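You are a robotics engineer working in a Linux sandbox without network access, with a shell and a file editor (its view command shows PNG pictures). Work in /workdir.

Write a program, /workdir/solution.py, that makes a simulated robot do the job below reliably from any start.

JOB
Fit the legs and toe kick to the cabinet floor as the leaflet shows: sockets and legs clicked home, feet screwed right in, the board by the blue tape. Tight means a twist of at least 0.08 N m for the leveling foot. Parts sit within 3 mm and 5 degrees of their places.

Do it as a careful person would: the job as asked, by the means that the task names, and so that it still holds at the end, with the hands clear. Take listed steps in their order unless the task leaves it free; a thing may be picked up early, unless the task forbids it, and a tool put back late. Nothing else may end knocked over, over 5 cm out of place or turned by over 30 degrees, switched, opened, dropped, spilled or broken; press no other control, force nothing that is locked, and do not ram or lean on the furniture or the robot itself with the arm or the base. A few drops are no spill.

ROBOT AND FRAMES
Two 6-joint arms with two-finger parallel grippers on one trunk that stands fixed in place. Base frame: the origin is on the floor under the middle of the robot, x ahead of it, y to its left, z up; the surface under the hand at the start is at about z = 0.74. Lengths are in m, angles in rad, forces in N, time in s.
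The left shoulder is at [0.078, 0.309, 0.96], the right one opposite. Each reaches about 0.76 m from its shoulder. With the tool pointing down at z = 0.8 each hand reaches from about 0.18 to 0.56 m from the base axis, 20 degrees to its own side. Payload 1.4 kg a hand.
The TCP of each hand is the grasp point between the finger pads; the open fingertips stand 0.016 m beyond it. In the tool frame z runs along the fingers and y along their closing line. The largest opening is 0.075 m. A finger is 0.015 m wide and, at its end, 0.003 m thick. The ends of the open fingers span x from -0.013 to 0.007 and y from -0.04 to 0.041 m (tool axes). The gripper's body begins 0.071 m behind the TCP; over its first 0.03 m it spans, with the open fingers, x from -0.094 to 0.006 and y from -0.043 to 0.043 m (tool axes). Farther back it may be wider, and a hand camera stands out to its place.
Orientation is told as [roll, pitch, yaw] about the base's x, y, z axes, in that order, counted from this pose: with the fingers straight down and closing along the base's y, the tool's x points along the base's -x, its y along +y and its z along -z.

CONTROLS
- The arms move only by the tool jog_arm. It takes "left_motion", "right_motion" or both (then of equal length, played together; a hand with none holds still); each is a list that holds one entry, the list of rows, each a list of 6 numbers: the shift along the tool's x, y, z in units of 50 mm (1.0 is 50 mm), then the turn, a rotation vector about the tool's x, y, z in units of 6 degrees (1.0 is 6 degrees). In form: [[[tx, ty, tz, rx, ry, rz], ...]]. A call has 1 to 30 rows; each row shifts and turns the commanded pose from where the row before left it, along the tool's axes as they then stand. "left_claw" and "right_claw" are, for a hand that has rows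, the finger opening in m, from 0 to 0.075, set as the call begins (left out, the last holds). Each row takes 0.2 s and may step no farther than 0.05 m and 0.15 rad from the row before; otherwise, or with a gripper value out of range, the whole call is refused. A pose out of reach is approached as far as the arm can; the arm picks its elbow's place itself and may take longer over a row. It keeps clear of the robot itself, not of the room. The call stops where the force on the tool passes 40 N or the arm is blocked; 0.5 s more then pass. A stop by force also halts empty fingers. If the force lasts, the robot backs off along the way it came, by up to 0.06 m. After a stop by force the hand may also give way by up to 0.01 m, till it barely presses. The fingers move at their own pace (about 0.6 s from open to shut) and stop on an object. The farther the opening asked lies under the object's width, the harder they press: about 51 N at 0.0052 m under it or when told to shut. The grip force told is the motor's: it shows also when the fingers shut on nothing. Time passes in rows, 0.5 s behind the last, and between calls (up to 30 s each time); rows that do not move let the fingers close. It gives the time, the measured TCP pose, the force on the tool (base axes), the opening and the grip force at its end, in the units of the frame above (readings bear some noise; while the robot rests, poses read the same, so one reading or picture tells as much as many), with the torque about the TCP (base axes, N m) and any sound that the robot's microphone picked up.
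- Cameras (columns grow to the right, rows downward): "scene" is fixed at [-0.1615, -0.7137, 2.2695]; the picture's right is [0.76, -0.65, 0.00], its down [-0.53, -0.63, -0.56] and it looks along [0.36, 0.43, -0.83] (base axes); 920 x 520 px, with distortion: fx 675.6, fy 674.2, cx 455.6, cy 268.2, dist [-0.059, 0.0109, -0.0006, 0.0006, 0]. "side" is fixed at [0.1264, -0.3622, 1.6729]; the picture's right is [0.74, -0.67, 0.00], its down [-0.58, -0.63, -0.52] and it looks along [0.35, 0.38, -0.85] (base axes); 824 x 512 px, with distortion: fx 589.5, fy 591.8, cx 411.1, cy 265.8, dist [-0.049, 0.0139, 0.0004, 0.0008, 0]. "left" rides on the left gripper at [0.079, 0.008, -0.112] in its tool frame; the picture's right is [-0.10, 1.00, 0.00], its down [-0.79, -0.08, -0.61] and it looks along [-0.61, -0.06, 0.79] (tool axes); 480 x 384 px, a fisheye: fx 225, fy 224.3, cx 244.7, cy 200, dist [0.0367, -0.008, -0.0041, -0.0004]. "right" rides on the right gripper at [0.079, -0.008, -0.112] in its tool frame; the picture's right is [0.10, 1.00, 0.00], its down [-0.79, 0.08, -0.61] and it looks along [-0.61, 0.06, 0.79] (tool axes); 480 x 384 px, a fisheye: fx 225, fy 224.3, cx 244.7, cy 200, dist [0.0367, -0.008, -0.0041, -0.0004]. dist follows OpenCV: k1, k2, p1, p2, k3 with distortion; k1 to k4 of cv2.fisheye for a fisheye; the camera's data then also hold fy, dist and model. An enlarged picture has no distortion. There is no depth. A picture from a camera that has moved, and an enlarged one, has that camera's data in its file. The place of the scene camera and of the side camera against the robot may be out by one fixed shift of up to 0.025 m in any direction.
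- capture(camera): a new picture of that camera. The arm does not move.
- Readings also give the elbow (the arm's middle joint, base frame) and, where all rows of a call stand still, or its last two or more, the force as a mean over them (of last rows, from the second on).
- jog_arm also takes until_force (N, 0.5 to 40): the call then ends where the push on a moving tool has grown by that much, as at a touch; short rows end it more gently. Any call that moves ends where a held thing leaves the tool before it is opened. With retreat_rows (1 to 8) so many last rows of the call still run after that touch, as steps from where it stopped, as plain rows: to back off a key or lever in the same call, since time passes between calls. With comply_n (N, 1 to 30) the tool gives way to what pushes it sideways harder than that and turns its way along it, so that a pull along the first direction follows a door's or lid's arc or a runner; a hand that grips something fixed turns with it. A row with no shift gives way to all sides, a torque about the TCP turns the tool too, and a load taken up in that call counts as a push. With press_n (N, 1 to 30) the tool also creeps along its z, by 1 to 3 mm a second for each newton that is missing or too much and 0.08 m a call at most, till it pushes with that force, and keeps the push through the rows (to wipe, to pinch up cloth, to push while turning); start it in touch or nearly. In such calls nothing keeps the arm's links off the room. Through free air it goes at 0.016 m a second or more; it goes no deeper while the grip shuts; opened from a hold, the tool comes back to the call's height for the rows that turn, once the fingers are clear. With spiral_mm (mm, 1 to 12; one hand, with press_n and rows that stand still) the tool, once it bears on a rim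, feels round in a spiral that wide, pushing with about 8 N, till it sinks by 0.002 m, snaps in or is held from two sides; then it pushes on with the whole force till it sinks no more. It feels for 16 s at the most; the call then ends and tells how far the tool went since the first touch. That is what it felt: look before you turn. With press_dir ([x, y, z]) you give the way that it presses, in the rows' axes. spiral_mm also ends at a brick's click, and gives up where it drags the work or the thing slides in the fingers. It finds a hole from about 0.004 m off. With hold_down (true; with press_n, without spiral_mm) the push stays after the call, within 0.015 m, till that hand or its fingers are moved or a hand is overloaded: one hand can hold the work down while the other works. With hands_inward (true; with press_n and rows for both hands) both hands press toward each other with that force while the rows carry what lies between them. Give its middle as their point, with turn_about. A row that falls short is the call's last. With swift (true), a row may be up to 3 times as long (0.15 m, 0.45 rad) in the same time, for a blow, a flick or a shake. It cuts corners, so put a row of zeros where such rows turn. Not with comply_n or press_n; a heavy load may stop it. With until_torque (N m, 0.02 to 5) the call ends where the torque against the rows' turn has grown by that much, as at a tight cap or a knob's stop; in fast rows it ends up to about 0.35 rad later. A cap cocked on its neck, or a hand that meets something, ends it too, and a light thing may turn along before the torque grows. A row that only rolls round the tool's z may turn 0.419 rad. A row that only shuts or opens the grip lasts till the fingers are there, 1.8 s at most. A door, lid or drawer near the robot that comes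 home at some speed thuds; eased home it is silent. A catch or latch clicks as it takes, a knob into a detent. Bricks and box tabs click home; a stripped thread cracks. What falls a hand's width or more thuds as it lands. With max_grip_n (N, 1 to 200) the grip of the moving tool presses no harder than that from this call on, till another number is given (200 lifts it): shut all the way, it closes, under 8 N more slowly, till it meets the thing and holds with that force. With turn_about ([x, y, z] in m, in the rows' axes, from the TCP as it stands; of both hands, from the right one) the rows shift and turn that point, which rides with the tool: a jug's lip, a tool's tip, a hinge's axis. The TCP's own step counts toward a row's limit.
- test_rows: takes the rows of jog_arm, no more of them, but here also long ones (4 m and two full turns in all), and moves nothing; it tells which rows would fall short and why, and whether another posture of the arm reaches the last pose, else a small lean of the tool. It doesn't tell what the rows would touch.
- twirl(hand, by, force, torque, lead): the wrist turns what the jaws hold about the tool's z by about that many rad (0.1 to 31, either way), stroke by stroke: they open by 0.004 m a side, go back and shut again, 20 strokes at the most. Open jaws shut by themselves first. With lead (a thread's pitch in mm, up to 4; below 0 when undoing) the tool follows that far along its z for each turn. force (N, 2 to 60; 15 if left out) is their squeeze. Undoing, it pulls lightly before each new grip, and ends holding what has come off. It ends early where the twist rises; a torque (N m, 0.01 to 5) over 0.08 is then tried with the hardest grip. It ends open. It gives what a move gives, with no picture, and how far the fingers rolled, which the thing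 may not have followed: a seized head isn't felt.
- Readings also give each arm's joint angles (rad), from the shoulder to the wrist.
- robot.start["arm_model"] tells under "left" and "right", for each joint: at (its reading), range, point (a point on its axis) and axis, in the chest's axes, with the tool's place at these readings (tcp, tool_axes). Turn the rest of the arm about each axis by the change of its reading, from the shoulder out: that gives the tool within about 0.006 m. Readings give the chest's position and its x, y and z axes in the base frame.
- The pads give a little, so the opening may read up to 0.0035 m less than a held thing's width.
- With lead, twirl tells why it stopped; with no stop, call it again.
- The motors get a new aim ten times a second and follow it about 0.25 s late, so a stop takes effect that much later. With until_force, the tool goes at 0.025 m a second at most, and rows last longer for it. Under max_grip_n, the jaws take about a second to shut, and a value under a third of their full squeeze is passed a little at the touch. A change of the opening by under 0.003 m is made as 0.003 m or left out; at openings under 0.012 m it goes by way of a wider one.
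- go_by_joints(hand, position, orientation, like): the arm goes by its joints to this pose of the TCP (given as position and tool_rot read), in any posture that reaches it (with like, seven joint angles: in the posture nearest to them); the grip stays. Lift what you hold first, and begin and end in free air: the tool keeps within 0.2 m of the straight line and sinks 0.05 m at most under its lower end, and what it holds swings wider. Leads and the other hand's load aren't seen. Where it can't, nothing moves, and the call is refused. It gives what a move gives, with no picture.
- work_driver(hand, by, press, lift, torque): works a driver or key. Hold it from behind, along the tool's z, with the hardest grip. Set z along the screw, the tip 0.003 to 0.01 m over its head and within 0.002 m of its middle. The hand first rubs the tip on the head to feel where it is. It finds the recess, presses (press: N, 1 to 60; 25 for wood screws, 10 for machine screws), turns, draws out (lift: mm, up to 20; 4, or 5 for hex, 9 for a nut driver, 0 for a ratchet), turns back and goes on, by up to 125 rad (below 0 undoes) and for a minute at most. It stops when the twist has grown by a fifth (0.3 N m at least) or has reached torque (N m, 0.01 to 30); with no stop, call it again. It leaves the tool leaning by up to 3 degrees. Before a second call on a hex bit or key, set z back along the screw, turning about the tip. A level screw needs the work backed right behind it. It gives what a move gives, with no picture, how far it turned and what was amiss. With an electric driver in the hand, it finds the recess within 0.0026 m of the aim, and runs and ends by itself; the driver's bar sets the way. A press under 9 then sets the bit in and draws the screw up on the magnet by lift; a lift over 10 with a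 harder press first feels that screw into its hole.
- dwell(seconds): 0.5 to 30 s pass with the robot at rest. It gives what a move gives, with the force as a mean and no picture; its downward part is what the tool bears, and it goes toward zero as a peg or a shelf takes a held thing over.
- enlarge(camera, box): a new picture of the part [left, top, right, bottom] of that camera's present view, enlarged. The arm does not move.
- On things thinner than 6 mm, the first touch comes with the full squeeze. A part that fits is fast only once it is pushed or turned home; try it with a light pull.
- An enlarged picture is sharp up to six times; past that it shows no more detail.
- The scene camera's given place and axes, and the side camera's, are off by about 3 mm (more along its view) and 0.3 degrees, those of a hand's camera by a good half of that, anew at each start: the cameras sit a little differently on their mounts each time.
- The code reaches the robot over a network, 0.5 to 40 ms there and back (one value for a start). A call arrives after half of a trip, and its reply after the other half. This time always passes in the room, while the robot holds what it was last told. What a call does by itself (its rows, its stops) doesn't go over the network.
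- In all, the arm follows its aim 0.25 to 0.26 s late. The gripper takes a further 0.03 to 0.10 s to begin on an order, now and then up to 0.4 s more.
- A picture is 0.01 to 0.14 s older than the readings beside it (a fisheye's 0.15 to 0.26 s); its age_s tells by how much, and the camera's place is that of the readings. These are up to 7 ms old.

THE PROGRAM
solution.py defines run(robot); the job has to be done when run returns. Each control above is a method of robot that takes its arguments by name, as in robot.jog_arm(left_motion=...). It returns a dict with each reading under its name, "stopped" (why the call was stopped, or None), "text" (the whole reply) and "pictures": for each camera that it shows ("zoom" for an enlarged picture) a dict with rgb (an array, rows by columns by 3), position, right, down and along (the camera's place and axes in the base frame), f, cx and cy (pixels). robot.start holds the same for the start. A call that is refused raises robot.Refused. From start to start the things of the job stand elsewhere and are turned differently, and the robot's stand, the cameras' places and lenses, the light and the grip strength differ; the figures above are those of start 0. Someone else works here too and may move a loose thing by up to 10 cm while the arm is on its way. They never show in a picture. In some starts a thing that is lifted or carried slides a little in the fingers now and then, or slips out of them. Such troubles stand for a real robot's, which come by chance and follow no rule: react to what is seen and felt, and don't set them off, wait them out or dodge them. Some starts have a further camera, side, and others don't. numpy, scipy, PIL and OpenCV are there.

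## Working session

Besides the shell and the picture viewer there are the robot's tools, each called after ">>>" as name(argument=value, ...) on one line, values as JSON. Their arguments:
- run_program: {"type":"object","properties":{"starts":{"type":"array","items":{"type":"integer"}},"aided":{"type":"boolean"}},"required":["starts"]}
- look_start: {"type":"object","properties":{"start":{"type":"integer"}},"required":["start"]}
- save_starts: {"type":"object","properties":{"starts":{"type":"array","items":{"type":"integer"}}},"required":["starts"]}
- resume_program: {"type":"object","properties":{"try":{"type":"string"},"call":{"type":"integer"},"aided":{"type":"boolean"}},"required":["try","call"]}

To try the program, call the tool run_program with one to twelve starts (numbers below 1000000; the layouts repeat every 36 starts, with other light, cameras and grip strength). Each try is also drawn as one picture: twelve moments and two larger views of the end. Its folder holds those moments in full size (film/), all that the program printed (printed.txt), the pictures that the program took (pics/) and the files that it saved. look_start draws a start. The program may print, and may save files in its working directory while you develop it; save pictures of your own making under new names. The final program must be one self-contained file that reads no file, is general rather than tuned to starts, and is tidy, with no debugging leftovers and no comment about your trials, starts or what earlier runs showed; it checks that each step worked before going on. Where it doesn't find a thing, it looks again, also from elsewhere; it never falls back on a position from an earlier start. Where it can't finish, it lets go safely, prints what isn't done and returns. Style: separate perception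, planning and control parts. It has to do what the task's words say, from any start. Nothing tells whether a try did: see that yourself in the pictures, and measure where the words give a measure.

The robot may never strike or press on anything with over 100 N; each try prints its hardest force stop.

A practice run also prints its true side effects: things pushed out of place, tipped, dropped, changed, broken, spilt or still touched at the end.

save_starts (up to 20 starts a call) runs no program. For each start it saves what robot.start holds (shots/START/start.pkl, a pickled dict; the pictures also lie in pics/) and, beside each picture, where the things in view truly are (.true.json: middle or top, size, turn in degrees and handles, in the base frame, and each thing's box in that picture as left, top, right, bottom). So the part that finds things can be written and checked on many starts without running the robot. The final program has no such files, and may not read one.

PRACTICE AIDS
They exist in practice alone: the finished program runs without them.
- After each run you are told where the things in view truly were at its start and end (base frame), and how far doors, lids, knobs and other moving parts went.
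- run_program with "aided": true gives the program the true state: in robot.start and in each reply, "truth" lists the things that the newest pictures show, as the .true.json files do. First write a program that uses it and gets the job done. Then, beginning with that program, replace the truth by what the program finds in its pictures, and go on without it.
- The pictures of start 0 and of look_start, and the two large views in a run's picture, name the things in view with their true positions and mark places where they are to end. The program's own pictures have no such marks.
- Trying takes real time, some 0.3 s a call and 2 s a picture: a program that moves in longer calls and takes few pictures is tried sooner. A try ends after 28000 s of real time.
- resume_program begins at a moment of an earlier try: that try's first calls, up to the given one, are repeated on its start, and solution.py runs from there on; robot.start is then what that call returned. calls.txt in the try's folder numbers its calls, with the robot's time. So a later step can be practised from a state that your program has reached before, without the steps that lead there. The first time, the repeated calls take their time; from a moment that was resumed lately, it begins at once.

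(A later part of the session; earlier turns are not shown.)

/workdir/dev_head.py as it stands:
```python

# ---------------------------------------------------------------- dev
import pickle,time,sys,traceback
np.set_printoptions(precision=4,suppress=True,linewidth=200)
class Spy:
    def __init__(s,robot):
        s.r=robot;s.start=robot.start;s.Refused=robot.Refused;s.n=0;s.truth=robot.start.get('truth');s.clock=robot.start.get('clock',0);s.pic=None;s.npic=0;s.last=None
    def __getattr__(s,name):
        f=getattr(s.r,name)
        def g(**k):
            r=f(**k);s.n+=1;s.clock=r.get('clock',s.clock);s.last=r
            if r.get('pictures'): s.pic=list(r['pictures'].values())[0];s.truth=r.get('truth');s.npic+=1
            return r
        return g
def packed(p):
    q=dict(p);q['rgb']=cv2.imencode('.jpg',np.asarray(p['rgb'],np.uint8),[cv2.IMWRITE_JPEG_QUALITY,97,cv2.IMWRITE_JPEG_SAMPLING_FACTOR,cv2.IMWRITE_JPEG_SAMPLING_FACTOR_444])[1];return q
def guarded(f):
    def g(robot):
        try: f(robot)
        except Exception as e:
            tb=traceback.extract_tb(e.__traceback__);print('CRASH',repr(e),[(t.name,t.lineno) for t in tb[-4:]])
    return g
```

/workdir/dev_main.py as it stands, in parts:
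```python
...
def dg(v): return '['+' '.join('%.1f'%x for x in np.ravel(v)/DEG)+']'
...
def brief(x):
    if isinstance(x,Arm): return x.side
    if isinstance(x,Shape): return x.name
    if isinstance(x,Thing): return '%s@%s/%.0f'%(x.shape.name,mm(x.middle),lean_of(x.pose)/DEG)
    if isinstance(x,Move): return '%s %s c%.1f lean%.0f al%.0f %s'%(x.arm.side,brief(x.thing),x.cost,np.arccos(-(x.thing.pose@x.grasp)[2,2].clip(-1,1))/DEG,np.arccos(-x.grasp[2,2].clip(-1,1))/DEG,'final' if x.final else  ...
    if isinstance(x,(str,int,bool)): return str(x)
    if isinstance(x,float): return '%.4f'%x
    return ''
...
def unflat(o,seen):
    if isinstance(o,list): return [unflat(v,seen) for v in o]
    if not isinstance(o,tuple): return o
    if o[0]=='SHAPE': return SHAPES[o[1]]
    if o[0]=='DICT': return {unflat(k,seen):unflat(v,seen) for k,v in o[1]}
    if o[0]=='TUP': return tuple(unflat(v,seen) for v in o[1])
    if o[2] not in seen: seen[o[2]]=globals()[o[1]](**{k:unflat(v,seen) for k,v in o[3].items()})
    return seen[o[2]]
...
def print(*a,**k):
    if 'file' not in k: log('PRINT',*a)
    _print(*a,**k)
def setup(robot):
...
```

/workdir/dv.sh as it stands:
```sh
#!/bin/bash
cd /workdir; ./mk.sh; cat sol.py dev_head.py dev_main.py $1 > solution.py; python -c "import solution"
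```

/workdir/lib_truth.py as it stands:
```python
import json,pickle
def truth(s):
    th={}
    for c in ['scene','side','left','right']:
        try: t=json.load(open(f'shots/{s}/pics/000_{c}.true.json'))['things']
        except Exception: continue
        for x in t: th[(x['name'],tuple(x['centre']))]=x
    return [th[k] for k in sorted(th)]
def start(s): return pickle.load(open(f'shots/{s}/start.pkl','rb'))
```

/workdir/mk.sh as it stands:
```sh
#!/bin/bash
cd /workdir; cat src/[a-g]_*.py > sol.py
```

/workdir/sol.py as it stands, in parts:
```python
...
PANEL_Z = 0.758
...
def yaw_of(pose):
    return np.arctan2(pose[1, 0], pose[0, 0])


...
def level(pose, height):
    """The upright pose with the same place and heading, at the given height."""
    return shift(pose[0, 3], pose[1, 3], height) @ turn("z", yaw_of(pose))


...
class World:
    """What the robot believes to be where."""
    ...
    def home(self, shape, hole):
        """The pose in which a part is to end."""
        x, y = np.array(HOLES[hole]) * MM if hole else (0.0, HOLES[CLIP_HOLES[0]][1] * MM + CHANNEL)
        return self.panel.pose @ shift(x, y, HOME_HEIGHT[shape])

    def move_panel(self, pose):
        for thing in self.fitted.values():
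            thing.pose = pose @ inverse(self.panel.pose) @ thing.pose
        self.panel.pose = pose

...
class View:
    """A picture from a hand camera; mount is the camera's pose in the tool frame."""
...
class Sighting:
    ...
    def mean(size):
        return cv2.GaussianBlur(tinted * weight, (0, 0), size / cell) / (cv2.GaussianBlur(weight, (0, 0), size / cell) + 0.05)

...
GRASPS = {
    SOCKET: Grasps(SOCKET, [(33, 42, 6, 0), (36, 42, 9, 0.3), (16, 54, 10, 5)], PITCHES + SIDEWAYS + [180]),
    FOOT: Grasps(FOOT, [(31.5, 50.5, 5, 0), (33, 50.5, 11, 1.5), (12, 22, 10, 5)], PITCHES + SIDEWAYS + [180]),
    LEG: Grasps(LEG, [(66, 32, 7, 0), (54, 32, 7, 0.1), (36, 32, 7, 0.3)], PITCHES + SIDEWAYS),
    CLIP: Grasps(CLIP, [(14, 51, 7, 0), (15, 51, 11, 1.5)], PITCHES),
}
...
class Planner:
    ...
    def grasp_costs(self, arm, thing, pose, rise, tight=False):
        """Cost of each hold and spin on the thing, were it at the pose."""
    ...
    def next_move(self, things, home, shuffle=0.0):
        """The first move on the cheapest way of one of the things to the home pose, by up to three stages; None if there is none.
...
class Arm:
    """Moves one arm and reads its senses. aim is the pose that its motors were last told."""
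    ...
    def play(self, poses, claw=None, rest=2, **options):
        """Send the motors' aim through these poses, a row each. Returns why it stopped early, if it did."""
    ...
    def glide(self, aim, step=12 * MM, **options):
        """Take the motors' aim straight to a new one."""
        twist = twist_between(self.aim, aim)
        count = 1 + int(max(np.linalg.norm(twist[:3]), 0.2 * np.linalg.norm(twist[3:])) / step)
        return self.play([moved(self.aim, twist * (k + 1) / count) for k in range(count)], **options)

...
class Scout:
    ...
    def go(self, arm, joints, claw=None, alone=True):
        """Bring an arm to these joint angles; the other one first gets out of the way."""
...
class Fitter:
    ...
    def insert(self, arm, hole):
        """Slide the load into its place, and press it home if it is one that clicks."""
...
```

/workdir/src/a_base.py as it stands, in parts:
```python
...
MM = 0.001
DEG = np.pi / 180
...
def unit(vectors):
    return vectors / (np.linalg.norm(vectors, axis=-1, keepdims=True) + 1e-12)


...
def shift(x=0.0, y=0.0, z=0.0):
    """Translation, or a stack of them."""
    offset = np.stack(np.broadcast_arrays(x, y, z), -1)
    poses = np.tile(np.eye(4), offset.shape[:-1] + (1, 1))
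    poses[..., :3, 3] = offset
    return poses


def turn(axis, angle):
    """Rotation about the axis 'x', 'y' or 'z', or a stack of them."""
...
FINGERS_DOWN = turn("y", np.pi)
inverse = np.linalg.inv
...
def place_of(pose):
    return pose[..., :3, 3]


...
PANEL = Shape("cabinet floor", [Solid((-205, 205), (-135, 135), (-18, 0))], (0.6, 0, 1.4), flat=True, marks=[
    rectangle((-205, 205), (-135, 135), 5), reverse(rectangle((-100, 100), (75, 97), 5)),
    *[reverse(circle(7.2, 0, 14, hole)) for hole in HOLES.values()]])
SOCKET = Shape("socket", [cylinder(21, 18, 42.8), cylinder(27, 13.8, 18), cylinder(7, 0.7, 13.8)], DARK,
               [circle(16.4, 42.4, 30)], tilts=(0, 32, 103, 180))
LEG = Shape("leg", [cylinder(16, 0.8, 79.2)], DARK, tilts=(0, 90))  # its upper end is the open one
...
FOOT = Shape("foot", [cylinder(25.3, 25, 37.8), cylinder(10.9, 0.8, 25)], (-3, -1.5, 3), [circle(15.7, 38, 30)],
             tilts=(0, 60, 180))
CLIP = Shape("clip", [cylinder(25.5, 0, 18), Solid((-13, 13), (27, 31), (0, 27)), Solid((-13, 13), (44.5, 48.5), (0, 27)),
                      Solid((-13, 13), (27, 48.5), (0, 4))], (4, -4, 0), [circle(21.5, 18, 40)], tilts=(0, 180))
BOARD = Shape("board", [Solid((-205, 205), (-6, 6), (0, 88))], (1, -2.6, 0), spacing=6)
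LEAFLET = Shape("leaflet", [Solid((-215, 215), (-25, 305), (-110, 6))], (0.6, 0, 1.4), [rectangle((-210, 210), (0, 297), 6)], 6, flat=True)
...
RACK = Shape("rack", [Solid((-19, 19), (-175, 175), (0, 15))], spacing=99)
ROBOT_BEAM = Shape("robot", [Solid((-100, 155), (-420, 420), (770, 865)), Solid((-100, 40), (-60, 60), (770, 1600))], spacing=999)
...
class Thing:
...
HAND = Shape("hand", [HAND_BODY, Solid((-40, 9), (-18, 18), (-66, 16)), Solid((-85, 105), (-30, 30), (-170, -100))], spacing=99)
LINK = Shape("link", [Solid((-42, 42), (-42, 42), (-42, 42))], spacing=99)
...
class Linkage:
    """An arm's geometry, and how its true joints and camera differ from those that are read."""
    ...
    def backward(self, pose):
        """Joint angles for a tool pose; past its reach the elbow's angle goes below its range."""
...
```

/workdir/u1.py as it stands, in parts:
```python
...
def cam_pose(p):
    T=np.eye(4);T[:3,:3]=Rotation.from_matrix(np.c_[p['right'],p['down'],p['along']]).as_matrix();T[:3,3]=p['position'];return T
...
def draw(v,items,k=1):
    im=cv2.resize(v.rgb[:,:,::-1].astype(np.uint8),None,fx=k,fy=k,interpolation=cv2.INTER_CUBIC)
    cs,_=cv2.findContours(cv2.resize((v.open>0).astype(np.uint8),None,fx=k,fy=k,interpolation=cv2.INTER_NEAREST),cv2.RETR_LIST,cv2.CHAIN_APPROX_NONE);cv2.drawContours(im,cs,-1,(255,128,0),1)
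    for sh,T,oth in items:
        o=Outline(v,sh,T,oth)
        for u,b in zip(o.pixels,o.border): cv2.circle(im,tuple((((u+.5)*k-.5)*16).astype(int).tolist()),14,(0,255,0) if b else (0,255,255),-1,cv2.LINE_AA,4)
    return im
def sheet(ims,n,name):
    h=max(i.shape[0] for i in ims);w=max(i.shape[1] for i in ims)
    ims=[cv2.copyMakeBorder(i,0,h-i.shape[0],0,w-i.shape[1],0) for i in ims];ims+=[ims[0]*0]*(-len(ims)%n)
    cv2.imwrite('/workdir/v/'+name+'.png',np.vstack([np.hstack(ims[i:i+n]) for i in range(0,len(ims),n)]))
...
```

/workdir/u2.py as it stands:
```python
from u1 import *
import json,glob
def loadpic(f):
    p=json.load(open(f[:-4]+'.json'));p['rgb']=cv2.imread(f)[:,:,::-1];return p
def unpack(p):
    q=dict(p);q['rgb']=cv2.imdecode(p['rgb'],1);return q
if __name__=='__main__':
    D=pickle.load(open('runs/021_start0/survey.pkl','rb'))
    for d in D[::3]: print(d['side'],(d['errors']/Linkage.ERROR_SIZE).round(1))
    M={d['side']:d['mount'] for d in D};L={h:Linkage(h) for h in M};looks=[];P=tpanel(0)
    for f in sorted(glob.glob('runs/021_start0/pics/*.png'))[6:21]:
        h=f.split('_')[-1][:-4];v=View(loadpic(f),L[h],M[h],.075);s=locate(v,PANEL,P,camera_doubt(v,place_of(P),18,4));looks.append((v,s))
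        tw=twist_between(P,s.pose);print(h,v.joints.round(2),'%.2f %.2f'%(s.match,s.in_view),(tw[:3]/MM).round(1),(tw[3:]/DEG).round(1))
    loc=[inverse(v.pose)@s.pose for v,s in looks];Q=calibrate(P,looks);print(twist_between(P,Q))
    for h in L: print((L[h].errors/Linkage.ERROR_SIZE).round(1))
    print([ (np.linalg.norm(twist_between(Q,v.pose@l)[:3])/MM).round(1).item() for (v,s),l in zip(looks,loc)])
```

```bash
cd /workdir; ls runs/023_start3/pics | head -12; ls runs/023_start3/pics | wc -l; sed -n 25,62p runs/023_start3/log.txt | cut -c1-170; python - <<'EOF'
import json,glob,numpy as np
for f in sorted(glob.glob('/workdir/runs/023_start3/pics/*.json'))[104:132:2]:
    j=json.load(open(f));print(f[-16:],np.round(np.array(j['position'])*1000,1),np.round(j['along'],3))
EOF
```

```text
000_left.json
000_left.png
000_right.json
000_right.png
000_scene.json
000_scene.png
000_side.json
000_side.png
001_left.json
001_left.png
002_right.json
002_right.png
832
  77  113.9       see #45 socket m0.91 d0.74 v0.62 [0.3 0.7 0.8][-0.0 -0.0 -0.0]
  77  113.9 insert left right tape-side
  79  119.7       see #46 cabinet floor m0.86 d0.86 v0.29 [0.2 -3.6 0.9][-0.4 -0.2 0.1]
  80  119.7       see #47 socket m0.93 d0.77 v0.74 [0.4 0.3 -0.8][0.3 -0.2 -0.0]
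  80  119.7     gauge > [-2.3 4.2 26.6][1.0 0.5 0.0] F[-1.9   1.79  0.08]
  82  121.1       see #48 cabinet floor m0.85 d0.85 v0.27 [-0.1 -0.1 0.0][0.0 0.1 0.0]
  83  121.1       see #49 socket m0.91 d0.72 v0.75 [-0.0 -0.2 0.1][0.4 0.6 0.0]
  83  121.1     gauge > [0.0 1.6 21.9][1.0 0.7 -0.0] F[-1.61  1.76  0.26]
  85  122.6       see #50 cabinet floor m0.84 d0.84 v0.26 [-0.2 -0.3 1.1][0.1 0.0 -0.1]
  86  122.6       see #51 socket m0.91 d0.78 v0.74 [-0.2 0.3 0.1][-0.7 -0.7 0.0]
  86  122.6     gauge > [-0.3 1.7 12.4][-0.3 -0.6 0.0] F[ 3.2 -2.9 -0.7]
  88  124.1       see #52 cabinet floor m0.86 d0.86 v0.26 [-0.4 0.1 -0.1][0.2 0.3 -0.0]
  89  124.1       see #53 socket m0.89 d0.74 v0.74 [0.5 -0.1 -0.1][-0.1 0.0 0.0]
  89  124.1     gauge > [3.5 -2.8 21.2][-0.9 -0.9 0.0] F[-3.51  3.5  -0.02]
  91  125.6       see #54 cabinet floor m0.85 d0.85 v0.26 [-0.7 -0.4 0.5][0.2 0.1 -0.0]
  92  125.6       see #55 socket m0.96 d0.84 v0.74 [-0.5 -0.2 0.3][-0.1 -0.0 0.0]
  92  125.6     gauge > [-0.1 0.1 15.6][-0.3 0.2 -0.0] F[-3.6   3.33  0.34]
  93  127.7       ! stopped in row 7 (left hand): the force on the tool changed by as much as was asked; the commanded pose now lies on the row's line, as far along as th
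  97  130.8       see #56 cabinet floor m0.85 d0.85 v0.26 [-0.4 -0.5 1.1][0.1 -0.0 -0.0]
  98  130.8       see #57 socket m0.89 d0.79 v0.74 [0.1 -0.0 0.1][-0.3 -0.2 0.0]
  98  130.8     gauge > [-1.3 1.2 14.5][-0.1 0.4 -0.0] F[ 0.1   0.21 -1.2 ]
 100  132.2       see #58 cabinet floor m0.86 d0.86 v0.27 [-0.2 0.4 0.1][0.3 0.2 0.0]
 101  132.2       see #59 socket m0.91 d0.69 v0.75 [0.0 0.1 0.1][0.8 0.9 0.0]
 101  132.2     gauge > [0.6 -0.7 19.8][0.4 1.0 -0.0] F[-2.75  2.92 -0.11]
 103  133.6       see #60 cabinet floor m0.85 d0.85 v0.26 [-0.3 -0.5 0.9][0.1 0.0 -0.1]
 104  133.6       see #61 socket m0.89 d0.76 v0.75 [0.2 0.1 -0.3][-0.7 -0.8 0.0]
 104  133.6     gauge > [-2.5 2.5 12.7][-0.1 -0.3 0.0] F[ 3.53 -2.85  0.13]
 106  135.2       see #62 cabinet floor m0.85 d0.85 v0.26 [-0.2 0.7 -0.3][0.2 0.2 0.1]
 107  135.2       see #63 socket m0.88 d0.78 v0.75 [0.0 0.1 -0.3][0.1 -0.0 -0.0]
 107  135.2     gauge > [2.4 -2.1 20.4][-0.4 -0.7 0.0] F[-3.62  3.43 -0.06]
 109  136.6       see #64 cabinet floor m0.84 d0.84 v0.26 [-0.2 0.1 0.4][0.1 0.1 0.1]
 110  136.6       see #65 socket m0.91 d0.72 v0.75 [-0.1 -0.2 0.4][0.1 0.2 0.0]
 110  136.6     gauge > [-0.6 0.7 15.3][0.3 0.1 0.0] F[-0.19  0.38  0.82]
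 112  138.0       see #66 cabinet floor m0.85 d0.85 v0.26 [0.4 0.4 0.8][0.1 0.1 0.1]
 113  138.0       see #67 socket m0.93 d0.77 v0.74 [0.1 0.1 0.1][-0.0 -0.1 0.0]
 113  138.0     gauge > [-1.7 0.5 14.4][0.2 0.2 -0.0] F[ 0.47 -0.46 -0.18]
 115  139.3       see #68 cabinet floor m0.85 d0.85 v0.26 [0.2 0.1 0.6][0.2 0.1 -0.0]
 116  139.3       see #69 socket m0.91 d0.76 v0.74 [0.2 -0.1 -0.1][-0.0 0.1 0.0]
cs/175_zoom.json [373.8 232.2 916.4] [ 0.623 -0.182 -0.761]
cs/178_zoom.json [375.3 231.5 912. ] [ 0.626 -0.18  -0.759]
cs/181_zoom.json [375.2 232.1 908.6] [ 0.62  -0.178 -0.764]
cs/184_zoom.json [369.6 233.7 904.2] [ 0.649 -0.183 -0.739]
cs/187_zoom.json [367.5 234.4 905.1] [ 0.662 -0.184 -0.727]
cs/190_zoom.json [369.1 234.  906. ] [ 0.665 -0.185 -0.723]
cs/194_zoom.json [367.5 234.3 905.1] [ 0.663 -0.184 -0.726]
cs/216_zoom.json [190.7 329.6 887.3] [ 0.64   0.097 -0.763]
cs/222_left.json [276.6 -30.5 920. ] [ 0.277 -0.621 -0.733]
cs/225_left.json [273.7 -34.9 918.9] [ 0.271 -0.623 -0.734]
cs/228_left.json [271.  -34.  912.5] [ 0.266 -0.616 -0.741]
cs/231_left.json [273.  -36.7 915. ] [ 0.267 -0.625 -0.734]
cs/234_left.json [273.1 -35.4 912.7] [ 0.266 -0.62  -0.738]
cs/238_left.json [273.6 -35.1 913.4] [ 0.266 -0.62  -0.738]
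```

```bash
cd /workdir; cat > dev_2.py <<'EOF'
@guarded
def run(robot):
    job=setup(robot);R=[];rng=np.random.default_rng(int(robot.start['left_position'][0]*1e5))
    arm=job.arms[0]
    for P,pitch in (((.42,.1,.86),25),((.3,.3,.86),0)):
        base=shift(*P)@turn('z',np.arctan2(P[1]-.3,P[0]-.06))@turn('y',-pitch*DEG)@FINGERS_DOWN
        job.scout.go(arm,arm.linkage.backward(base),.04)
        for k in range(72):
            mode=k//12
            size=[1,2,4,7][k%4]*MM
            d=unit(rng.normal(size=3));off=place_of(arm.aim)-place_of(base)
            if d@off>0 and np.linalg.norm(off)>6*MM: d=-d
            opts=[dict(step=4*MM),dict(step=4*MM,until_force=8),dict(step=.7*MM),dict(step=12*MM,rest=0),dict(step=4*MM,rest=8),dict(step=1.5*MM,rest=0)][mode]
            a0,r0=arm.aim,arm.read_pose
            arm.glide(shift(*d*size)@arm.aim,**opts)
            r1,f1=arm.read_pose,arm.force
            if k%3==0: arm.play([],rest=3)
            R.append((mode,a0,r0,arm.aim,r1,f1,arm.read_pose))
    pickle.dump(R,open('R.pkl','wb'))
EOF
./dv.sh dev_2.py; grep -v " see " runs/023_start3/log.txt | cut -c1-150 | sed -n '151,400p' | grep -v gauge | head -90
```

```text
 471  556.0 PRINT Setback: a leg is not where it was.
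 471  556.0 back_off left
 471  556.0 back_off right
 471  556.0 find_missing
 487  572.4 CHECKPOINT leg right tape-side
 487  572.4 take left leg@[248.1 469.8 756.8]/90 c5.9 lean35 al55 final
 492  581.3     close_in > [-0.6 -0.5 0.4][0.2 0.0 0.5]
 493  583.1     grip > w 31.0
 495  584.9 insert left right tape-side
 509  602.6       ! stopped in row 9 (left hand): the force on the tool changed by as much as was asked; the commanded pose now lies on the row's line
 516  615.0     press > F[-10.63  11.16  33.44] z 812.6
 519  621.4       ! stopped in row 7 (left hand): the force on the tool changed by as much as was asked; the commanded pose now lies on the row's line
 544  637.0       ! stopped in row 12 (left hand): the force on the tool changed by as much as was asked; the commanded pose now lies on the row's lin
 546  641.0       ! None | snap
 549  646.1       ! stopped in row 4 (left hand): the force on the tool passed its limit at 41 N (the readings are from after the stop); the commanded
 549  646.1     press > F[-5.39  6.61 12.92] z 824.7
 549  646.1 let_go left 0.0520
 553  652.2 CHECKPOINT leg left tape-side
 553  652.2 take left leg@[324.1 464.3 756.8]/90 c4.3 lean40 al50 final
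 559  664.3     close_in > [-0.2 -1.5 0.7][-0.5 0.0 0.1]
 560  666.2     grip > w 31.0
 562  667.9 insert left left tape-side
 575  686.8       ! None | snap
 581  695.3     press > F[-20.81   4.48  33.06] z 824.0
 581  695.3 let_go left 0.0520
 585  703.3 CHECKPOINT leg right plain
 585  703.3 take left leg@[439.8 457.5 752.9]/89 c13.2 lean1 al90 stage[322.7 156.7 773.9]
 587  713.8 PRINT Setback: a leg is not where it was.
 587  713.8 back_off left
 587  713.8 back_off right
 587  713.8 find_missing
 590  717.1 CHECKPOINT leg right plain
 590  717.1 take left leg@[519.1 429.4 754.2]/90 c18.0 lean15 al105 stage[402.6 160.3 773.9]
 595  730.0     close_in > [-0.3 -0.7 0.1][0.0 0.3 -0.4]
 596  731.8     grip > w 31.0
 598  733.5 set_down left
 603  742.8       ! stopped in row 8 (left hand): the force on the tool changed by as much as was asked; the commanded pose now lies on the row's line
 603  742.8 let_go left 0.0520
 608  748.2 CHECKPOINT leg right plain
 608  748.2 take left leg@[406.7 112.8 774.1]/90 c7.2 lean31 al59 final
 622  763.9     close_in > [3.1 -1.0 3.0][-0.4 -0.6 0.2]
 623  765.6     grip > w 30.4
 625  767.3 insert left right plain
 642  789.0       ! None | snap
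 650  802.3     press > F[-8.1  13.83 30.71] z 811.2
 650  802.3 let_go left 0.0520
 654  813.1 CHECKPOINT leg left plain
 654  813.1 take left leg@[647.7 464.8 754.9]/90 c16.7 lean30 al120 stage[382.5 151.7 773.9]
 668  837.1     close_in > [2.5 0.9 4.2][0.1 -0.4 0.0]
 669  838.8     grip > w 30.7
 671  840.5 set_down left
 676  850.7       ! stopped in row 8 (left hand): the force on the tool changed by as much as was asked; the commanded pose now lies on the row's line
 676  850.7 let_go left 0.0520
 681  855.8 CHECKPOINT leg left plain
 681  855.8 take left leg@[406.1 117.9 775.1]/90 c8.7 lean20 al70 stage[348.6 56.1 757.2]
 689  867.7     close_in > [0.4 -0.0 0.4][1.2 0.2 -0.3]
 690  869.5     grip > w 30.2
 692  871.2 set_down left
 697  880.3 let_go left 0.0520
 702  886.0 CHECKPOINT leg left plain
 702  886.0 take left leg@[351.8 51.0 801.5]/1 c0.0 lean1 al0 final
 706  893.2     close_in > [-0.4 -0.6 0.4][-0.0 0.5 -0.1]
 707  895.0     grip > w 31.0
 709  896.7 insert left left plain
 725  908.2       ! stopped in row 6 (left hand): the force on the tool changed by as much as was asked; the commanded pose now lies on the row's line
 735  921.1     press > F[ 0.02  0.77 34.46] z 851.7
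 747  931.8       ! stopped in row 11 (left hand): the force on the tool changed by as much as was asked; the commanded pose now lies on the row's lin
 756  942.8     press > F[ 6.37 -3.23 31.82] z 849.9
 774  955.3       ! stopped in row 7 (left hand): the force on the tool changed by as much as was asked; the commanded pose now lies on the row's line
 786  970.5     press > F[ 6.41 -2.32 32.76] z 851.3
 814  989.4       ! stopped in row 8 (left hand): the force on the tool changed by as much as was asked; the commanded pose now lies on the row's line
 826 1004.8     press > F[ 5.55 -1.37 29.38] z 849.9
 829 1009.8 PRINT Setback: the leg would not go into its place.
 829 1009.8 back_off left
 830 1012.5 back_off right
 830 1012.5 put_aside left
 830 1012.5 set_down left
 835 1018.8       ! stopped in row 3 (left hand): the force on the tool changed by as much as was asked; the commanded pose now lies on the row's line
 835 1018.8 let_go left 0.0520
 840 1024.6 find_missing
 840 1024.6 CHECKPOINT leg left plain
 840 1024.6 take left leg@[417.7 108.3 798.7]/1 c2.0 lean10 al10 final
 853 1038.2     close_in > [1.1 -0.9 -0.2][0.2 -0.4 0.1]
 854 1040.0     grip > w 30.5
 856 1041.7 insert left left plain
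 866 1051.5       ! stopped in row 14 (left hand): the force on the tool changed by as much as was asked; the commanded pose now lies on the row's lin
 869 1055.5       ! None | snap
 874 1061.7     press > F[-2.44  0.41 31.82] z 814.4
 874 1061.7 let_go left 0.0520
 878 1068.8 CHECKPOINT foot right tape-side
```

>>> run_program(starts=[3], aided=true)

```text
start 3: the program ran to its end; ended at 276 s after 197 calls; force stops 0; side effects: none; picture: runs/024_start3/film.png
truly, at the start (base frame, m): cabinet floor middle [0.383, 0.055, 0.749], turned -87.0 degrees; toe kick clip middle [0.271, -0.418, 0.755], turned -102.0 degrees; toe kick clip middle [0.543, -0.375, 0.755], turned 107.0 degrees; toe kick board middle [0.568, 0.07, 0.784], turned -90.0 degrees; leg socket middle [0.273, 0.338, 0.763], turned -90.0 degrees; cabinet leg middle [0.261, 0.465, 0.756], turned 109.0 degrees; leveling foot middle [0.406, -0.282, 0.759], turned 16.0 degrees; leg socket middle [0.358, 0.338, 0.763], turned -90.0 degrees; cabinet leg middle [0.334, 0.46, 0.756], turned 107.0 degrees; leveling foot middle [0.232, -0.288, 0.759], turned 132.0 degrees; leg socket middle [0.443, 0.338, 0.763], turned -90.0 degrees; cabinet leg middle [0.446, 0.453, 0.756], turned 4.0 degrees; leveling foot middle [0.424, -0.418, 0.759], turned 27.0 degrees; leg socket middle [0.528, 0.338, 0.763], turned -90.0 degrees; cabinet leg middle [0.652, 0.464, 0.756], turned 12.0 degrees; leveling foot middle [0.588, -0.248, 0.759], turned -113.0 degrees
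truly, at the end (base frame, m): cabinet floor middle [0.383, 0.055, 0.749], turned -87.0 degrees; toe kick clip middle [0.271, -0.418, 0.755], turned -102.0 degrees; toe kick clip middle [0.543, -0.375, 0.755], turned 107.0 degrees; toe kick board middle [0.568, 0.07, 0.784], turned -90.0 degrees; leg socket middle [0.273, 0.338, 0.763], turned -90.0 degrees; cabinet leg middle [0.261, 0.465, 0.756], turned 109.0 degrees; leveling foot middle [0.406, -0.282, 0.759], turned 16.0 degrees; leg socket middle [0.358, 0.338, 0.763], turned -90.0 degrees; cabinet leg middle [0.334, 0.46, 0.756], turned 107.0 degrees; leveling foot middle [0.232, -0.288, 0.759], turned 132.0 degrees; leg socket middle [0.443, 0.338, 0.763], turned -90.0 degrees; cabinet leg middle [0.446, 0.453, 0.756], turned 4.0 degrees; leveling foot middle [0.424, -0.418, 0.759], turned 27.0 degrees; leg socket middle [0.528, 0.338, 0.763], turned -90.0 degrees; cabinet leg middle [0.652, 0.464, 0.756], turned 12.0 degrees; leveling foot middle [0.588, -0.248, 0.759], turned -113.0 degrees
```

```bash
cd /workdir; cat > w1.py <<'EOF'
from u1 import *
R=pickle.load(open('runs/024_start3/R.pkl','rb'));L=Linkage('left');B=L.backward
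for i,(m,a0,r0,a1,r1,f,r2) in enumerate(R):
    if i<14 or 24<=i<30:
        print(m,'dA',((B(a1)-B(a0))*1e3).round(1),'lag0',((B(a0)-B(r0))*1e3).round(1),'lag1',((B(a1)-B(r1))*1e3).round(1),'%.1f'%(np.abs(B(r2)-B(r1)).max()*1e3))
for m in range(6):
    X=[x for x in R if x[0]==m]
    l1=np.array([place_of(x[3])-place_of(x[4]) for x in X])/MM;l0=np.array([place_of(x[1])-place_of(x[2]) for x in X])/MM
    print(m,'mean',l1.mean(0).round(1),'sd abs',l1.std(0).round(1),'sd rel',(l1-l0).std(0).round(1))
EOF
python w1.py
```

```text
0 dA [ 0.8 -3.6  2.9  0.7  0.3  0.7] lag0 [-3.8  6.7 -2.7 -5.3 -2.4 -0.8] lag1 [-1.7  1.6 -0.1 -6.8 -1.3 -0.7] 0.0
0 dA [-1.3  7.3 -6.2 -1.1 -0.5 -1.1] lag0 [-1.7  1.6 -0.1 -6.8 -1.3 -0.7] lag1 [-1.6  3.  -1.6 -6.7 -1.3 -0.6] 0.0
0 dA [-8.5 -8.3  4.9  3.4 -3.6 -7.7] lag0 [-1.6  3.  -1.6 -6.7 -1.3 -0.6] lag1 [-2.4 -2.4  1.6 -2.5 -2.3 -5. ] 0.0
0 dA [ 15.2  -0.2 -15.3  15.5   6.4  13.8] lag0 [-2.4 -2.4  1.6 -2.5 -2.3 -5. ] lag1 [-0.4 -1.6 -1.6  2.8  3.5  3.1] 0.6
0 dA [ 1.8 -1.9 -0.3  2.2  0.7  1.6] lag0 [-0.3 -1.7 -0.9  2.3  3.5  3.3] lag1 [ 1.2 -3.7 -0.7  4.1  4.2  4.6] 0.0
0 dA [-4.6  3.7 -4.   0.3 -1.9 -4.1] lag0 [ 1.2 -3.7 -0.7  4.1  4.2  4.6] lag1 [-0.1  0.5 -1.3  4.4  3.2  2.5] 0.0
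0 dA [-9.8 -3.7 -0.4  4.1 -4.1 -8.9] lag0 [-0.1  0.5 -1.3  4.4  3.2  2.5] lag1 [-0.3 -2.3 -0.6  4.6 -1.4 -3.1] 0.6
0 dA [ -4.6  25.3 -20.3  -4.9  -1.9  -4.1] lag0 [-0.2 -2.5  0.   4.1 -1.4 -3. ] lag1 [-0.   3.4 -6.4 -0.2 -1.8 -3.7] 0.0
0 dA [-1.5  0.1  3.1 -3.2 -0.6 -1.3] lag0 [-0.   3.4 -6.4 -0.2 -1.8 -3.7] lag1 [-1.1  2.7 -3.9 -2.1 -2.2 -4.7] 0.0
0 dA [-0.2 -1.1  8.9 -7.8 -0.1 -0.2] lag0 [-1.1  2.7 -3.9 -2.1 -2.2 -4.7] lag1 [-0.9  1.4 -1.5 -5.1 -2.1 -4.5] 0.4
0 dA [ -3.5 -14.1  15.8  -1.7  -1.5  -3.2] lag0 [-0.7  1.4 -2.  -4.7 -2.1 -4.3] lag1 [-0.6 -4.4  0.6 -5.5 -2.5 -5.1] 0.0
0 dA [ 10.1 -19.3  29.8 -10.6   4.3   9.2] lag0 [-0.6 -4.4  0.6 -5.5 -2.5 -5.1] lag1 [ 2.3 -6.2  3.  -5.2  2.1  4.8] 0.0
1 dA [ 1.2  1.8 -4.6  2.8  0.5  1.1] lag0 [ 2.3 -6.2  3.  -5.2  2.1  4.8] lag1 [ 2.  -5.   2.6 -4.9  2.4  5.4] 2.6
1 dA [-3.2  5.8 -3.9 -1.9 -1.4 -2.9] lag0 [ 2.  -3.9  0.9 -2.3  2.4  5.3] lag1 [ 1.3 -0.7 -0.1 -4.5  0.9  2. ] 0.0
2 dA [-2.5 -0.2  1.4 -1.3 -1.  -2.2] lag0 [ 1.  -3.  -2.4 -2.9  4.8  6.3] lag1 [ 1.3 -4.3  1.7 -4.8  4.5  5.6] 0.9
2 dA [ 2.5 -6.7  6.4  0.2  1.1  2.3] lag0 [ 1.2 -4.6  2.5 -5.3  4.5  5.5] lag1 [ 2.  -6.6  2.2 -3.   4.8  6.3] 0.0
2 dA [ -4.5 -11.6   3.4   8.2  -1.9  -4.1] lag0 [ 2.  -6.6  2.2 -3.   4.8  6.3] lag1 [-0.1 -3.3 -0.4  5.3  3.2  2.6] 0.0
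2 dA [-10.7 -20.7  25.9  -5.1  -4.5  -9.7] lag0 [-0.1 -3.3 -0.4  5.3  3.2  2.6] lag1 [-0.7 -4.3  0.1 -1.1 -1.7 -3.4] 0.0
2 dA [-0.5  3.2 -4.9  1.8 -0.2 -0.5] lag0 [-0.7 -4.3  0.1 -1.1 -1.7 -3.4] lag1 [-0.6 -3.3  0.8 -0.8 -1.2 -2.5] 0.0
2 dA [ 2.2 -3.1 -3.6  6.7  0.9  2. ] lag0 [-0.6 -3.3  0.8 -0.8 -1.2 -2.5] lag1 [-1.  -4.5 -1.2  7.4 -0.9 -1.9] 0.0
0 mean [ 0.7 -0.3 -0.1] sd abs [0.8 0.6 1. ] sd rel [0.9 0.6 0.8]
1 mean [ 0.5 -0.9  0.3] sd abs [0.8 0.6 0.9] sd rel [0.9 0.6 0.7]
2 mean [ 0.1 -0.7 -0.2] sd abs [0.7 0.7 1.2] sd rel [0.7 0.7 0.9]
3 mean [ 0.5 -0.6 -0.2] sd abs [0.8 0.6 1.1] sd rel [0.8 0.6 1. ]
4 mean [-0.4 -0.8 -0.2] sd abs [0.9 0.6 0.7] sd rel [0.8 0.5 0.8]
5 mean [ 0.  -0.8 -0.3] sd abs [0.7 0.6 1. ] sd rel [1.  0.8 1.1]
```

```bash
cd /workdir; cat > w2.py <<'EOF'
from u2 import *
V=pickle.load(open('runs/023_start3/views.pkl','rb'));d=V[0];L=Linkage('left');p0=None
for n in (79,82,85,88,91,97,100,103,106,109,112):
    p=json.load(open(f'runs/023_start3/pics/{n:03d}_left.json'));T=cam_pose(p)@inverse(d['mount']);q=L.backward(T)
    print(n,(place_of(T)/MM).round(1),q.round(3),'' if p0 is None else ((q-p0)*1e3).round(1));p0=q
EOF
python w2.py; sed -n 79,93p runs/023_start3/calls.txt
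```

```text
79 119.7 s capture
80 119.7 s enlarge
81 121.1 s jog_arm
82 121.1 s capture
83 121.2 s enlarge
84 122.6 s jog_arm
85 122.6 s capture
86 122.7 s enlarge
87 124.1 s jog_arm
88 124.1 s capture
89 124.2 s enlarge
90 125.6 s jog_arm
91 125.6 s capture
92 125.7 s enlarge
93 127.7 s jog_armTraceback (most recent call last):
  File "/workdir/w2.py", line 4, in <module>
    p=json.load(open(f'runs/023_start3/pics/{n:03d}_left.json'));T=cam_pose(p)@inverse(d['mount']);q=L.backward(T)
                ~~~~^^^^^^^^^^^^^^^^^^^^^^^^^^^^^^^^^^^^^^^^^^^
FileNotFoundError: [Errno 2] No such file or directory: 'runs/023_start3/pics/079_left.json'
```

```bash
cd /workdir; ls runs/023_start3/pics | grep png | sed -n '44,62p' | tr '\n' ' '; ls runs/023_start3/pics | grep png | tail -3;  ls runs/023_start3/pics | grep png | wc -l; grep -c -E "capture|enlarge" runs/023_start3/calls.txt; grep -c capture runs/023_start3/calls.txt
```

```text
081_zoom.png 082_zoom.png 084_right.png 088_zoom.png 091_zoom.png 094_zoom.png 097_left.png 098_zoom.png 1000_zoom.png 1006_right.png 1007_zoom.png 1009_right.png 100_left.png 1010_zoom.png 1015_right.png 1016_zoom.png 1018_right.png 1019_zoom.png 101_zoom.png 996_right.png
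997_zoom.png
999_right.png
416
412
161
```

```bash
cd /workdir; cat > w0.py <<'EOF'
from u2 import *
import os
SHAPES={s.name:s for s in (PANEL,SOCKET,LEG,FOOT,CLIP,BOARD,LEAFLET,RACK,ROBOT_BEAM,HAND,LINK)}
def rundir(r): return glob.glob('/workdir/runs/%s*'%r)[0]
def pics(r): return sorted([f for f in glob.glob(rundir(r)+'/pics/*.png') if not os.path.basename(f).startswith('000_')],key=lambda f:int(os.path.basename(f).split('_')[0]))
def views(r): return pickle.load(open(rundir(r)+'/views.pkl','rb'))
def remake(r,d):
    L=Linkage(d['side']);L.errors=d['errors'];v=View(loadpic(pics(r)[d['pic']-1]),L,d['mount'],d['width'])
    return v,SHAPES[d['shape']],[Thing(SHAPES[n],p) for n,p in d['others']]
def show(r,ks,n=3,name='a',size=400):
    V=views(r);ims=[]
    for k in ks:
        ds=[d for d in V if d['pic']==k]
        if ds:
            X=[(remake(r,d),d) for d in ds];v=X[0][0][0];im=draw(v,[(x[1],d['pose'],x[2]) for x,d in X],size/v.size[1])
        else: im=cv2.imread(pics(r)[k-1]);im=cv2.resize(im,None,fx=size/im.shape[0],fy=size/im.shape[0],interpolation=cv2.INTER_AREA)
        cv2.putText(im,str(k),(5,20),0,.7,(0,0,255),2);ims.append(im)
    sheet(ims,n,name)
if __name__=='__main__':
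    import sys;show(sys.argv[1],eval(sys.argv[2]),*map(eval,sys.argv[3:4]),size=int(sys.argv[4]) if len(sys.argv)>4 else 400)
EOF
cat > w2.py <<'EOF'
from w0 import *
r='023_start3';V=views(r);d=V[0];L=Linkage('left');p0=None;P=pics(r)
for n in range(46,68,2):
    p=loadpic(P[n-1]);T=cam_pose(p)@inverse(d['mount']);q=L.backward(T)
    print(n,(place_of(T)/MM).round(1),q.round(3),'' if p0 is None else ((q-p0)*1e3).round(1));p0=q
EOF
python w2.py
```

```text
46 [462.4 -98.8 820.6] [ 0.777  0.973  1.071  0.571  1.548 -0.041] 
48 [ 464.8 -101.3  815.9] [ 0.777  0.982  1.077  0.543  1.545 -0.041] [ -0.7   9.5   6.  -28.6  -3.   -0.3]
50 [ 463.6 -100.8  807.4] [ 0.777  0.973  1.135  0.479  1.545 -0.041] [  0.7  -9.4  58.4 -64.3  -0.4  -0.1]
52 [ 467.1 -104.7  815.3] [ 0.777  0.979  1.094  0.505  1.541 -0.041] [ -0.4   6.  -40.8  26.2  -3.6   0.2]
54 [ 463.7 -103.   809.6] [ 0.779  0.991  1.087  0.522  1.542 -0.034] [ 1.7 11.9 -7.1 17.3  0.9  7.3]
56 [ 462.4 -102.6  809.4] [ 0.78   0.993  1.081  0.534  1.544 -0.03 ] [ 1.3  2.  -5.8 11.6  1.9  4.3]
58 [ 464.7 -104.3  814.2] [ 0.779  0.994  1.061  0.546  1.544 -0.03 ] [ -0.7   1.4 -20.1  12.4  -0.1  -0.4]
60 [ 460.4 -101.6  807.7] [ 0.785  0.975  1.125  0.498  1.556 -0.028] [  5.2 -18.8  63.5 -48.1  11.5   1.8]
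62 [ 465.2 -105.1  814.5] [ 0.783  0.986  1.08   0.524  1.555 -0.028] [ -1.7  10.7 -45.3  25.7  -0.6  -0.3]
64 [ 463.1 -102.6  809.4] [ 0.782  0.992  1.084  0.528  1.554 -0.028] [-0.9  5.7  4.9  4.4 -1.   0.9]
66 [ 463.1 -102.2  808.9] [ 0.78   0.992  1.086  0.528  1.549 -0.028] [-1.9  0.2  1.2 -0.6 -4.7 -0.2]
```

```bash
cd /workdir; awk '$1>=706 && $1<=745' runs/023_start3/log.txt | cut -c1-130 | grep -v "cabinet floor" | tail -22; awk '$1>=878' runs/023_start3/log.txt | grep -v " see "| cut -c1-120 | tail -42; grep -v " see " runs/023_start25/log.txt | cut -c1-130 | grep -v -e gauge -e '!' -e grip -e let_go -e close_in| tail -42
```

```text
 712  899.6       see #303 socket m0.80 d0.72 v0.87 [0.8 0.0 -0.4][-0.6 -0.1 -0.0]
 712  899.6     gauge > [-1.6 -3.2 37.0][-0.7 -0.5 0.0] F[0.01 0.35 0.85]
 715  901.1       see #305 leg m1.00 d0.97 v0.36 [0.1 -0.4 -1.6][1.2 2.1 -0.2]
 715  901.1       see #305 socket m0.79 d0.73 v0.89 [0.8 0.0 -0.4][0.2 0.0 0.0]
 715  901.1     gauge > [-2.7 0.0 30.7][0.1 2.2 0.0] F[-1.36  0.76 -0.08]
 718  902.7       see #307 leg m1.00 d0.97 v0.36 [0.3 0.1 0.1][-0.1 -0.3 0.0]
 718  902.7       see #307 socket m0.80 d0.75 v0.89 [0.8 -0.0 -0.4][0.1 -0.3 -0.0]
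 718  902.7     gauge > [-0.4 0.9 27.9][0.2 0.4 0.0] F[ 2.23 -0.43 -0.75]
 721  904.0       see #309 leg m1.00 d0.86 v0.34 [-0.3 0.2 -1.9][2.4 4.7 -0.5]
 721  904.0       see #309 socket m0.80 d0.74 v0.89 [0.8 -0.0 -0.3][-0.0 -0.3 0.0]
 721  904.0     gauge > [-3.4 2.1 25.6][2.8 4.9 0.0] F[ 1.52 -0.46 -0.28]
 724  906.1       see #311 leg m1.00 d0.97 v0.37 [0.6 -0.2 -0.8][0.1 -0.3 0.0]
 724  906.1       see #311 socket m0.84 d0.74 v0.90 [0.8 -0.1 -0.5][0.1 -0.4 -0.0]
 724  906.1     gauge > [-0.3 0.4 27.8][0.5 -0.3 0.0] F[ 1.66 -0.88  0.02]
 725  908.2       ! stopped in row 6 (left hand): the force on the tool changed by as much as was asked; the commanded pose now li
 735  921.1     press > F[ 0.02  0.77 34.46] z 851.7
 740  925.7       see #313 leg m0.92 d0.89 v0.34 [2.5 -1.3 -0.1][-1.8 -3.9 -0.2]
 740  925.7       see #313 socket m0.85 d0.69 v0.89 [-0.3 0.6 -0.8][-0.3 -0.8 -0.0]
 740  925.7     gauge > [-2.6 -0.1 27.8][-1.3 -2.6 -0.0] F[ 0.45 -0.62 -6.82]
 743  927.4       see #315 leg m0.87 d0.82 v0.39 [1.3 -0.5 -1.0][-0.2 -0.5 0.0]
 743  927.4       see #315 socket m0.79 d0.75 v0.89 [0.6 0.2 -0.4][-0.3 -0.9 -0.0]
 743  927.4     gauge > [1.2 -1.3 28.8][-0.7 -0.7 -0.0] F[-1.98  0.76 -0.45]
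 878 1068.8 CHECKPOINT foot right tape-side
 878 1068.8 take right foot@[395.9 -284.6 761.1]/1 c0.2 lean10 al10 final
 883 1079.8     close_in > [-0.8 -0.8 0.4][0.6 0.4 -0.0]
 884 1081.7     grip > w 49.6
 886 1083.4 insert right right tape-side
 889 1086.8     gauge > [-2.8 -2.1 43.6][0.0 0.2 -0.0] F[-0.02  0.01  0.81]
 892 1088.8     gauge > [0.7 -0.6 34.1][0.1 -0.6 0.0] F[-0.09 -0.07  0.39]
 895 1090.6     gauge > [-0.2 -0.5 27.6][0.4 0.0 -0.0] F[-0.72 -0.59  0.38]
 898 1092.2     gauge > [0.7 0.6 24.9][0.2 -0.4 0.0] F[-1.13 -0.78 -0.43]
 901 1093.8     gauge > [0.4 0.7 27.6][-0.5 1.1 -0.0] F[-3.17 -1.81 -0.75]
 902 1096.8       ! stopped in row 10 (right hand): the force on the tool changed by as much as was asked; the commanded
 903 1098.2     press > F[4.19 2.04 7.41] z 863.9
 903 1098.2 let_go right 0.0705
 907 1103.0 CHECKPOINT screw
 907 1103.0 screw right tape-side
 916 1111.3     close_in > [1.1 1.1 0.1][0.3 -0.3 0.2]
 921 1112.9     centre > h 10.5
 922 1116.1     grip > w 50.0
 925 1128.1     stroke > 180
 930 1129.7     centre > h 8.9
 931 1132.8     grip > w 50.0
 934 1144.8     stroke > 180
 942 1147.6     centre > h 7.5
 943 1150.8     grip > w 50.0
 946 1162.8     stroke > 179
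 951 1164.1     centre > h 6.2
 952 1167.2     grip > w 50.2
 955 1178.8     stroke > 179
 967 1184.3     centre > h 4.7
 968 1187.3     grip > w 50.2
 971 1199.2     stroke > 179
 976 1200.6     centre > h 3.3
 977 1203.8     grip > w 50.2
 980 1215.8     stroke > 179
 985 1217.1     centre > h 1.6
 986 1219.7     grip > w 50.2
 989 1223.8     press > F[-2.11  0.05 12.66] z 854.7
 993 1232.7 CHECKPOINT end
 993 1232.7 PRINT CRASH Refused('row 1 steps farther than a row can; nothing moved') [('h', 1918), ('g', 1836), ('call',
 308  384.9 CHECKPOINT clip left tape-side
 308  384.9 take right clip@[369.0 214.8 773.4]/0 c9.5 lean28 al28 stage[237.6 263.1 758.0]
 317  397.7 set_down right
 327  408.5 CHECKPOINT clip left tape-side
 327  408.5 take right clip@[237.6 269.9 775.7]/0 c8.9 lean28 al28 stage[366.8 164.3 758.0]
 343  426.2 set_down right
 353  438.4 CHECKPOINT clip left tape-side
 353  438.4 take right clip@[370.4 164.9 773.8]/0 c8.4 lean20 al20 stage[238.3 211.2 758.0]
 360  451.9 set_down right
 370  463.3 CHECKPOINT clip left tape-side
 370  463.3 take right clip@[240.0 211.8 774.8]/1 c8.2 lean20 al20 stage[368.8 162.9 758.0]
 379  476.2 set_down right
 389  486.9 CHECKPOINT clip left tape-side
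 389  486.9 take right clip@[368.1 165.9 773.8]/0 c8.3 lean20 al20 stage[237.1 211.5 758.0]
 402  502.6 set_down right
 412  513.1 CHECKPOINT clip left tape-side
 412  513.1 take right clip@[247.7 219.2 775.2]/0 c9.1 lean28 al28 stage[367.6 212.9 758.0]
 421  525.1 set_down right
 431  535.6 PRINT Setback: no clip could be brought to its place.
 431  535.6 back_off left
 431  535.6 back_off right
 431  535.6 find_missing
 431  535.6 CHECKPOINT clip left tape-side
 431  535.6 take right clip@[358.1 217.1 773.2]/0 c12.6 lean44 al44 stage[235.9 262.6 758.0]
 440  548.9 set_down right
 450  560.0 CHECKPOINT clip left tape-side
 450  560.0 take right clip@[236.2 272.2 775.0]/0 c13.2 lean28 al28 stage[367.0 165.5 758.0]
 461  574.1 set_down right
 471  585.4 CHECKPOINT clip left tape-side
 471  585.4 take right clip@[371.1 165.2 773.4]/0 c13.2 lean28 al28 stage[236.2 261.3 758.0]
 481  600.1 set_down right
 491  613.0 CHECKPOINT clip left tape-side
 491  613.0 take right clip@[231.7 270.4 774.4]/0 c14.0 lean28 al28 stage[366.0 216.3 758.0]
 504  628.7 set_down right
 514  639.5 CHECKPOINT clip left tape-side
 514  639.5 take right clip@[370.8 207.6 774.0]/1 c14.4 lean28 al28 stage[236.9 262.1 758.0]
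 521  651.7 set_down right
 531  662.4 CHECKPOINT clip left tape-side
 531  662.4 take right clip@[232.1 265.9 775.5]/0 c13.4 lean28 al28 stage[367.7 164.4 758.0]
 539  675.4 set_down right
 539  675.4 PRINT Setback: the clip sits awry in the hand.
 539  675.4 CHECKPOINT end
```

```bash
cd /workdir; python w0.py 023_start3 "[301,303,307,309,311,313]" 3 340; cat > w3.py <<'EOF'
from w0 import *
import importlib.util,sys
os.chdir('/tmp');sys.path.insert(0,'/workdir')
src=open('/workdir/sol.py').read()+open('/workdir/dev_head.py').read()+open('/workdir/dev_main.py').read()
D={'__name__':'dev'};import types;M=types.ModuleType('dev');sys.modules['dev']=M;exec(src,M.__dict__);globals().update({k:v for k,v in M.__dict__.items() if not k.startswith('__') and k!='print'});os.chdir('/workdir')
def load(r,n):
    st=unflat(pickle.loads(pickle.load(open(rundir(r)+'/states.pkl','rb'))[n]),{})
    W=World();W.__dict__.update(st['world']);arms=[]
    for d in st['arms']:
        a=Arm.__new__(Arm);a.__dict__.update(d);a.linkage=Linkage(a.side);a.linkage.errors=d['linkage'];arms.append(a)
    return W,arms,Planner(W,arms)
EOF
cat > w4.py <<'EOF'
from w3 import *
for n in (308,327,353):
    W,arms,P=load('023_start25',n);W.move_panel(level(W.panel.pose,PANEL_Z))
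    t=[t for t in W.loose if t.shape is CLIP][0];home=W.home(CLIP,'left tape-side')
    m=P.next_move([t],home);print(brief(t),dg(yaw_of(t.pose)),brief(m),dg(yaw_of(m.goal)))
    put=np.array([P.grasp_costs(a,t,home,45*MM,True) for a in arms])[...,0]
    for pose,nm in ((t.pose,'now'),(m.goal,'stage')):
        tk=np.array([P.grasp_costs(a,t,pose,30*MM,True) for a in arms])[...,0]+GRASPS[CLIP].costs
        print(nm,(tk+1.5*put).min(1),(tk+1.5*put).argmin(1),put.min(1),np.isfinite(put).sum(1))
print([(a.side,a.joints.round(2)) for a in arms])
EOF
OMP_NUM_THREADS=1 python w4.py
```

```text
clip@[369.0 214.8 773.4]/0 [0.1] right clip@[369.0 214.8 773.4]/0 c9.5 lean28 al28 stage[237.6 263.1 758.0] [0.0]
now [inf inf] [0 0] [0.0002    inf] [78  0]
stage [1.7106    inf] [43  0] [0.0002    inf] [78  0]
clip@[237.6 269.9 775.7]/0 [0.3] right clip@[237.6 269.9 775.7]/0 c8.9 lean28 al28 stage[366.8 164.3 758.0] [-45.0]
now [inf inf] [0 0] [0.0002    inf] [53  0]
stage [1.6227    inf] [43  0] [0.0002    inf] [53  0]
clip@[370.4 164.9 773.8]/0 [-44.9] right clip@[370.4 164.9 773.8]/0 c8.4 lean20 al20 stage[238.3 211.2 758.0] [-45.0]
now [inf inf] [0 0] [0.0002    inf] [82  0]
stage [1.6189    inf] [43  0] [0.0002    inf] [82  0]
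[('left', array([-1.01, -0.14,  1.79,  1.25,  1.56, -0.01])), ('right', array([0.99, 0.98, 1.07, 0.6 , 1.76, 0.45]))]
```

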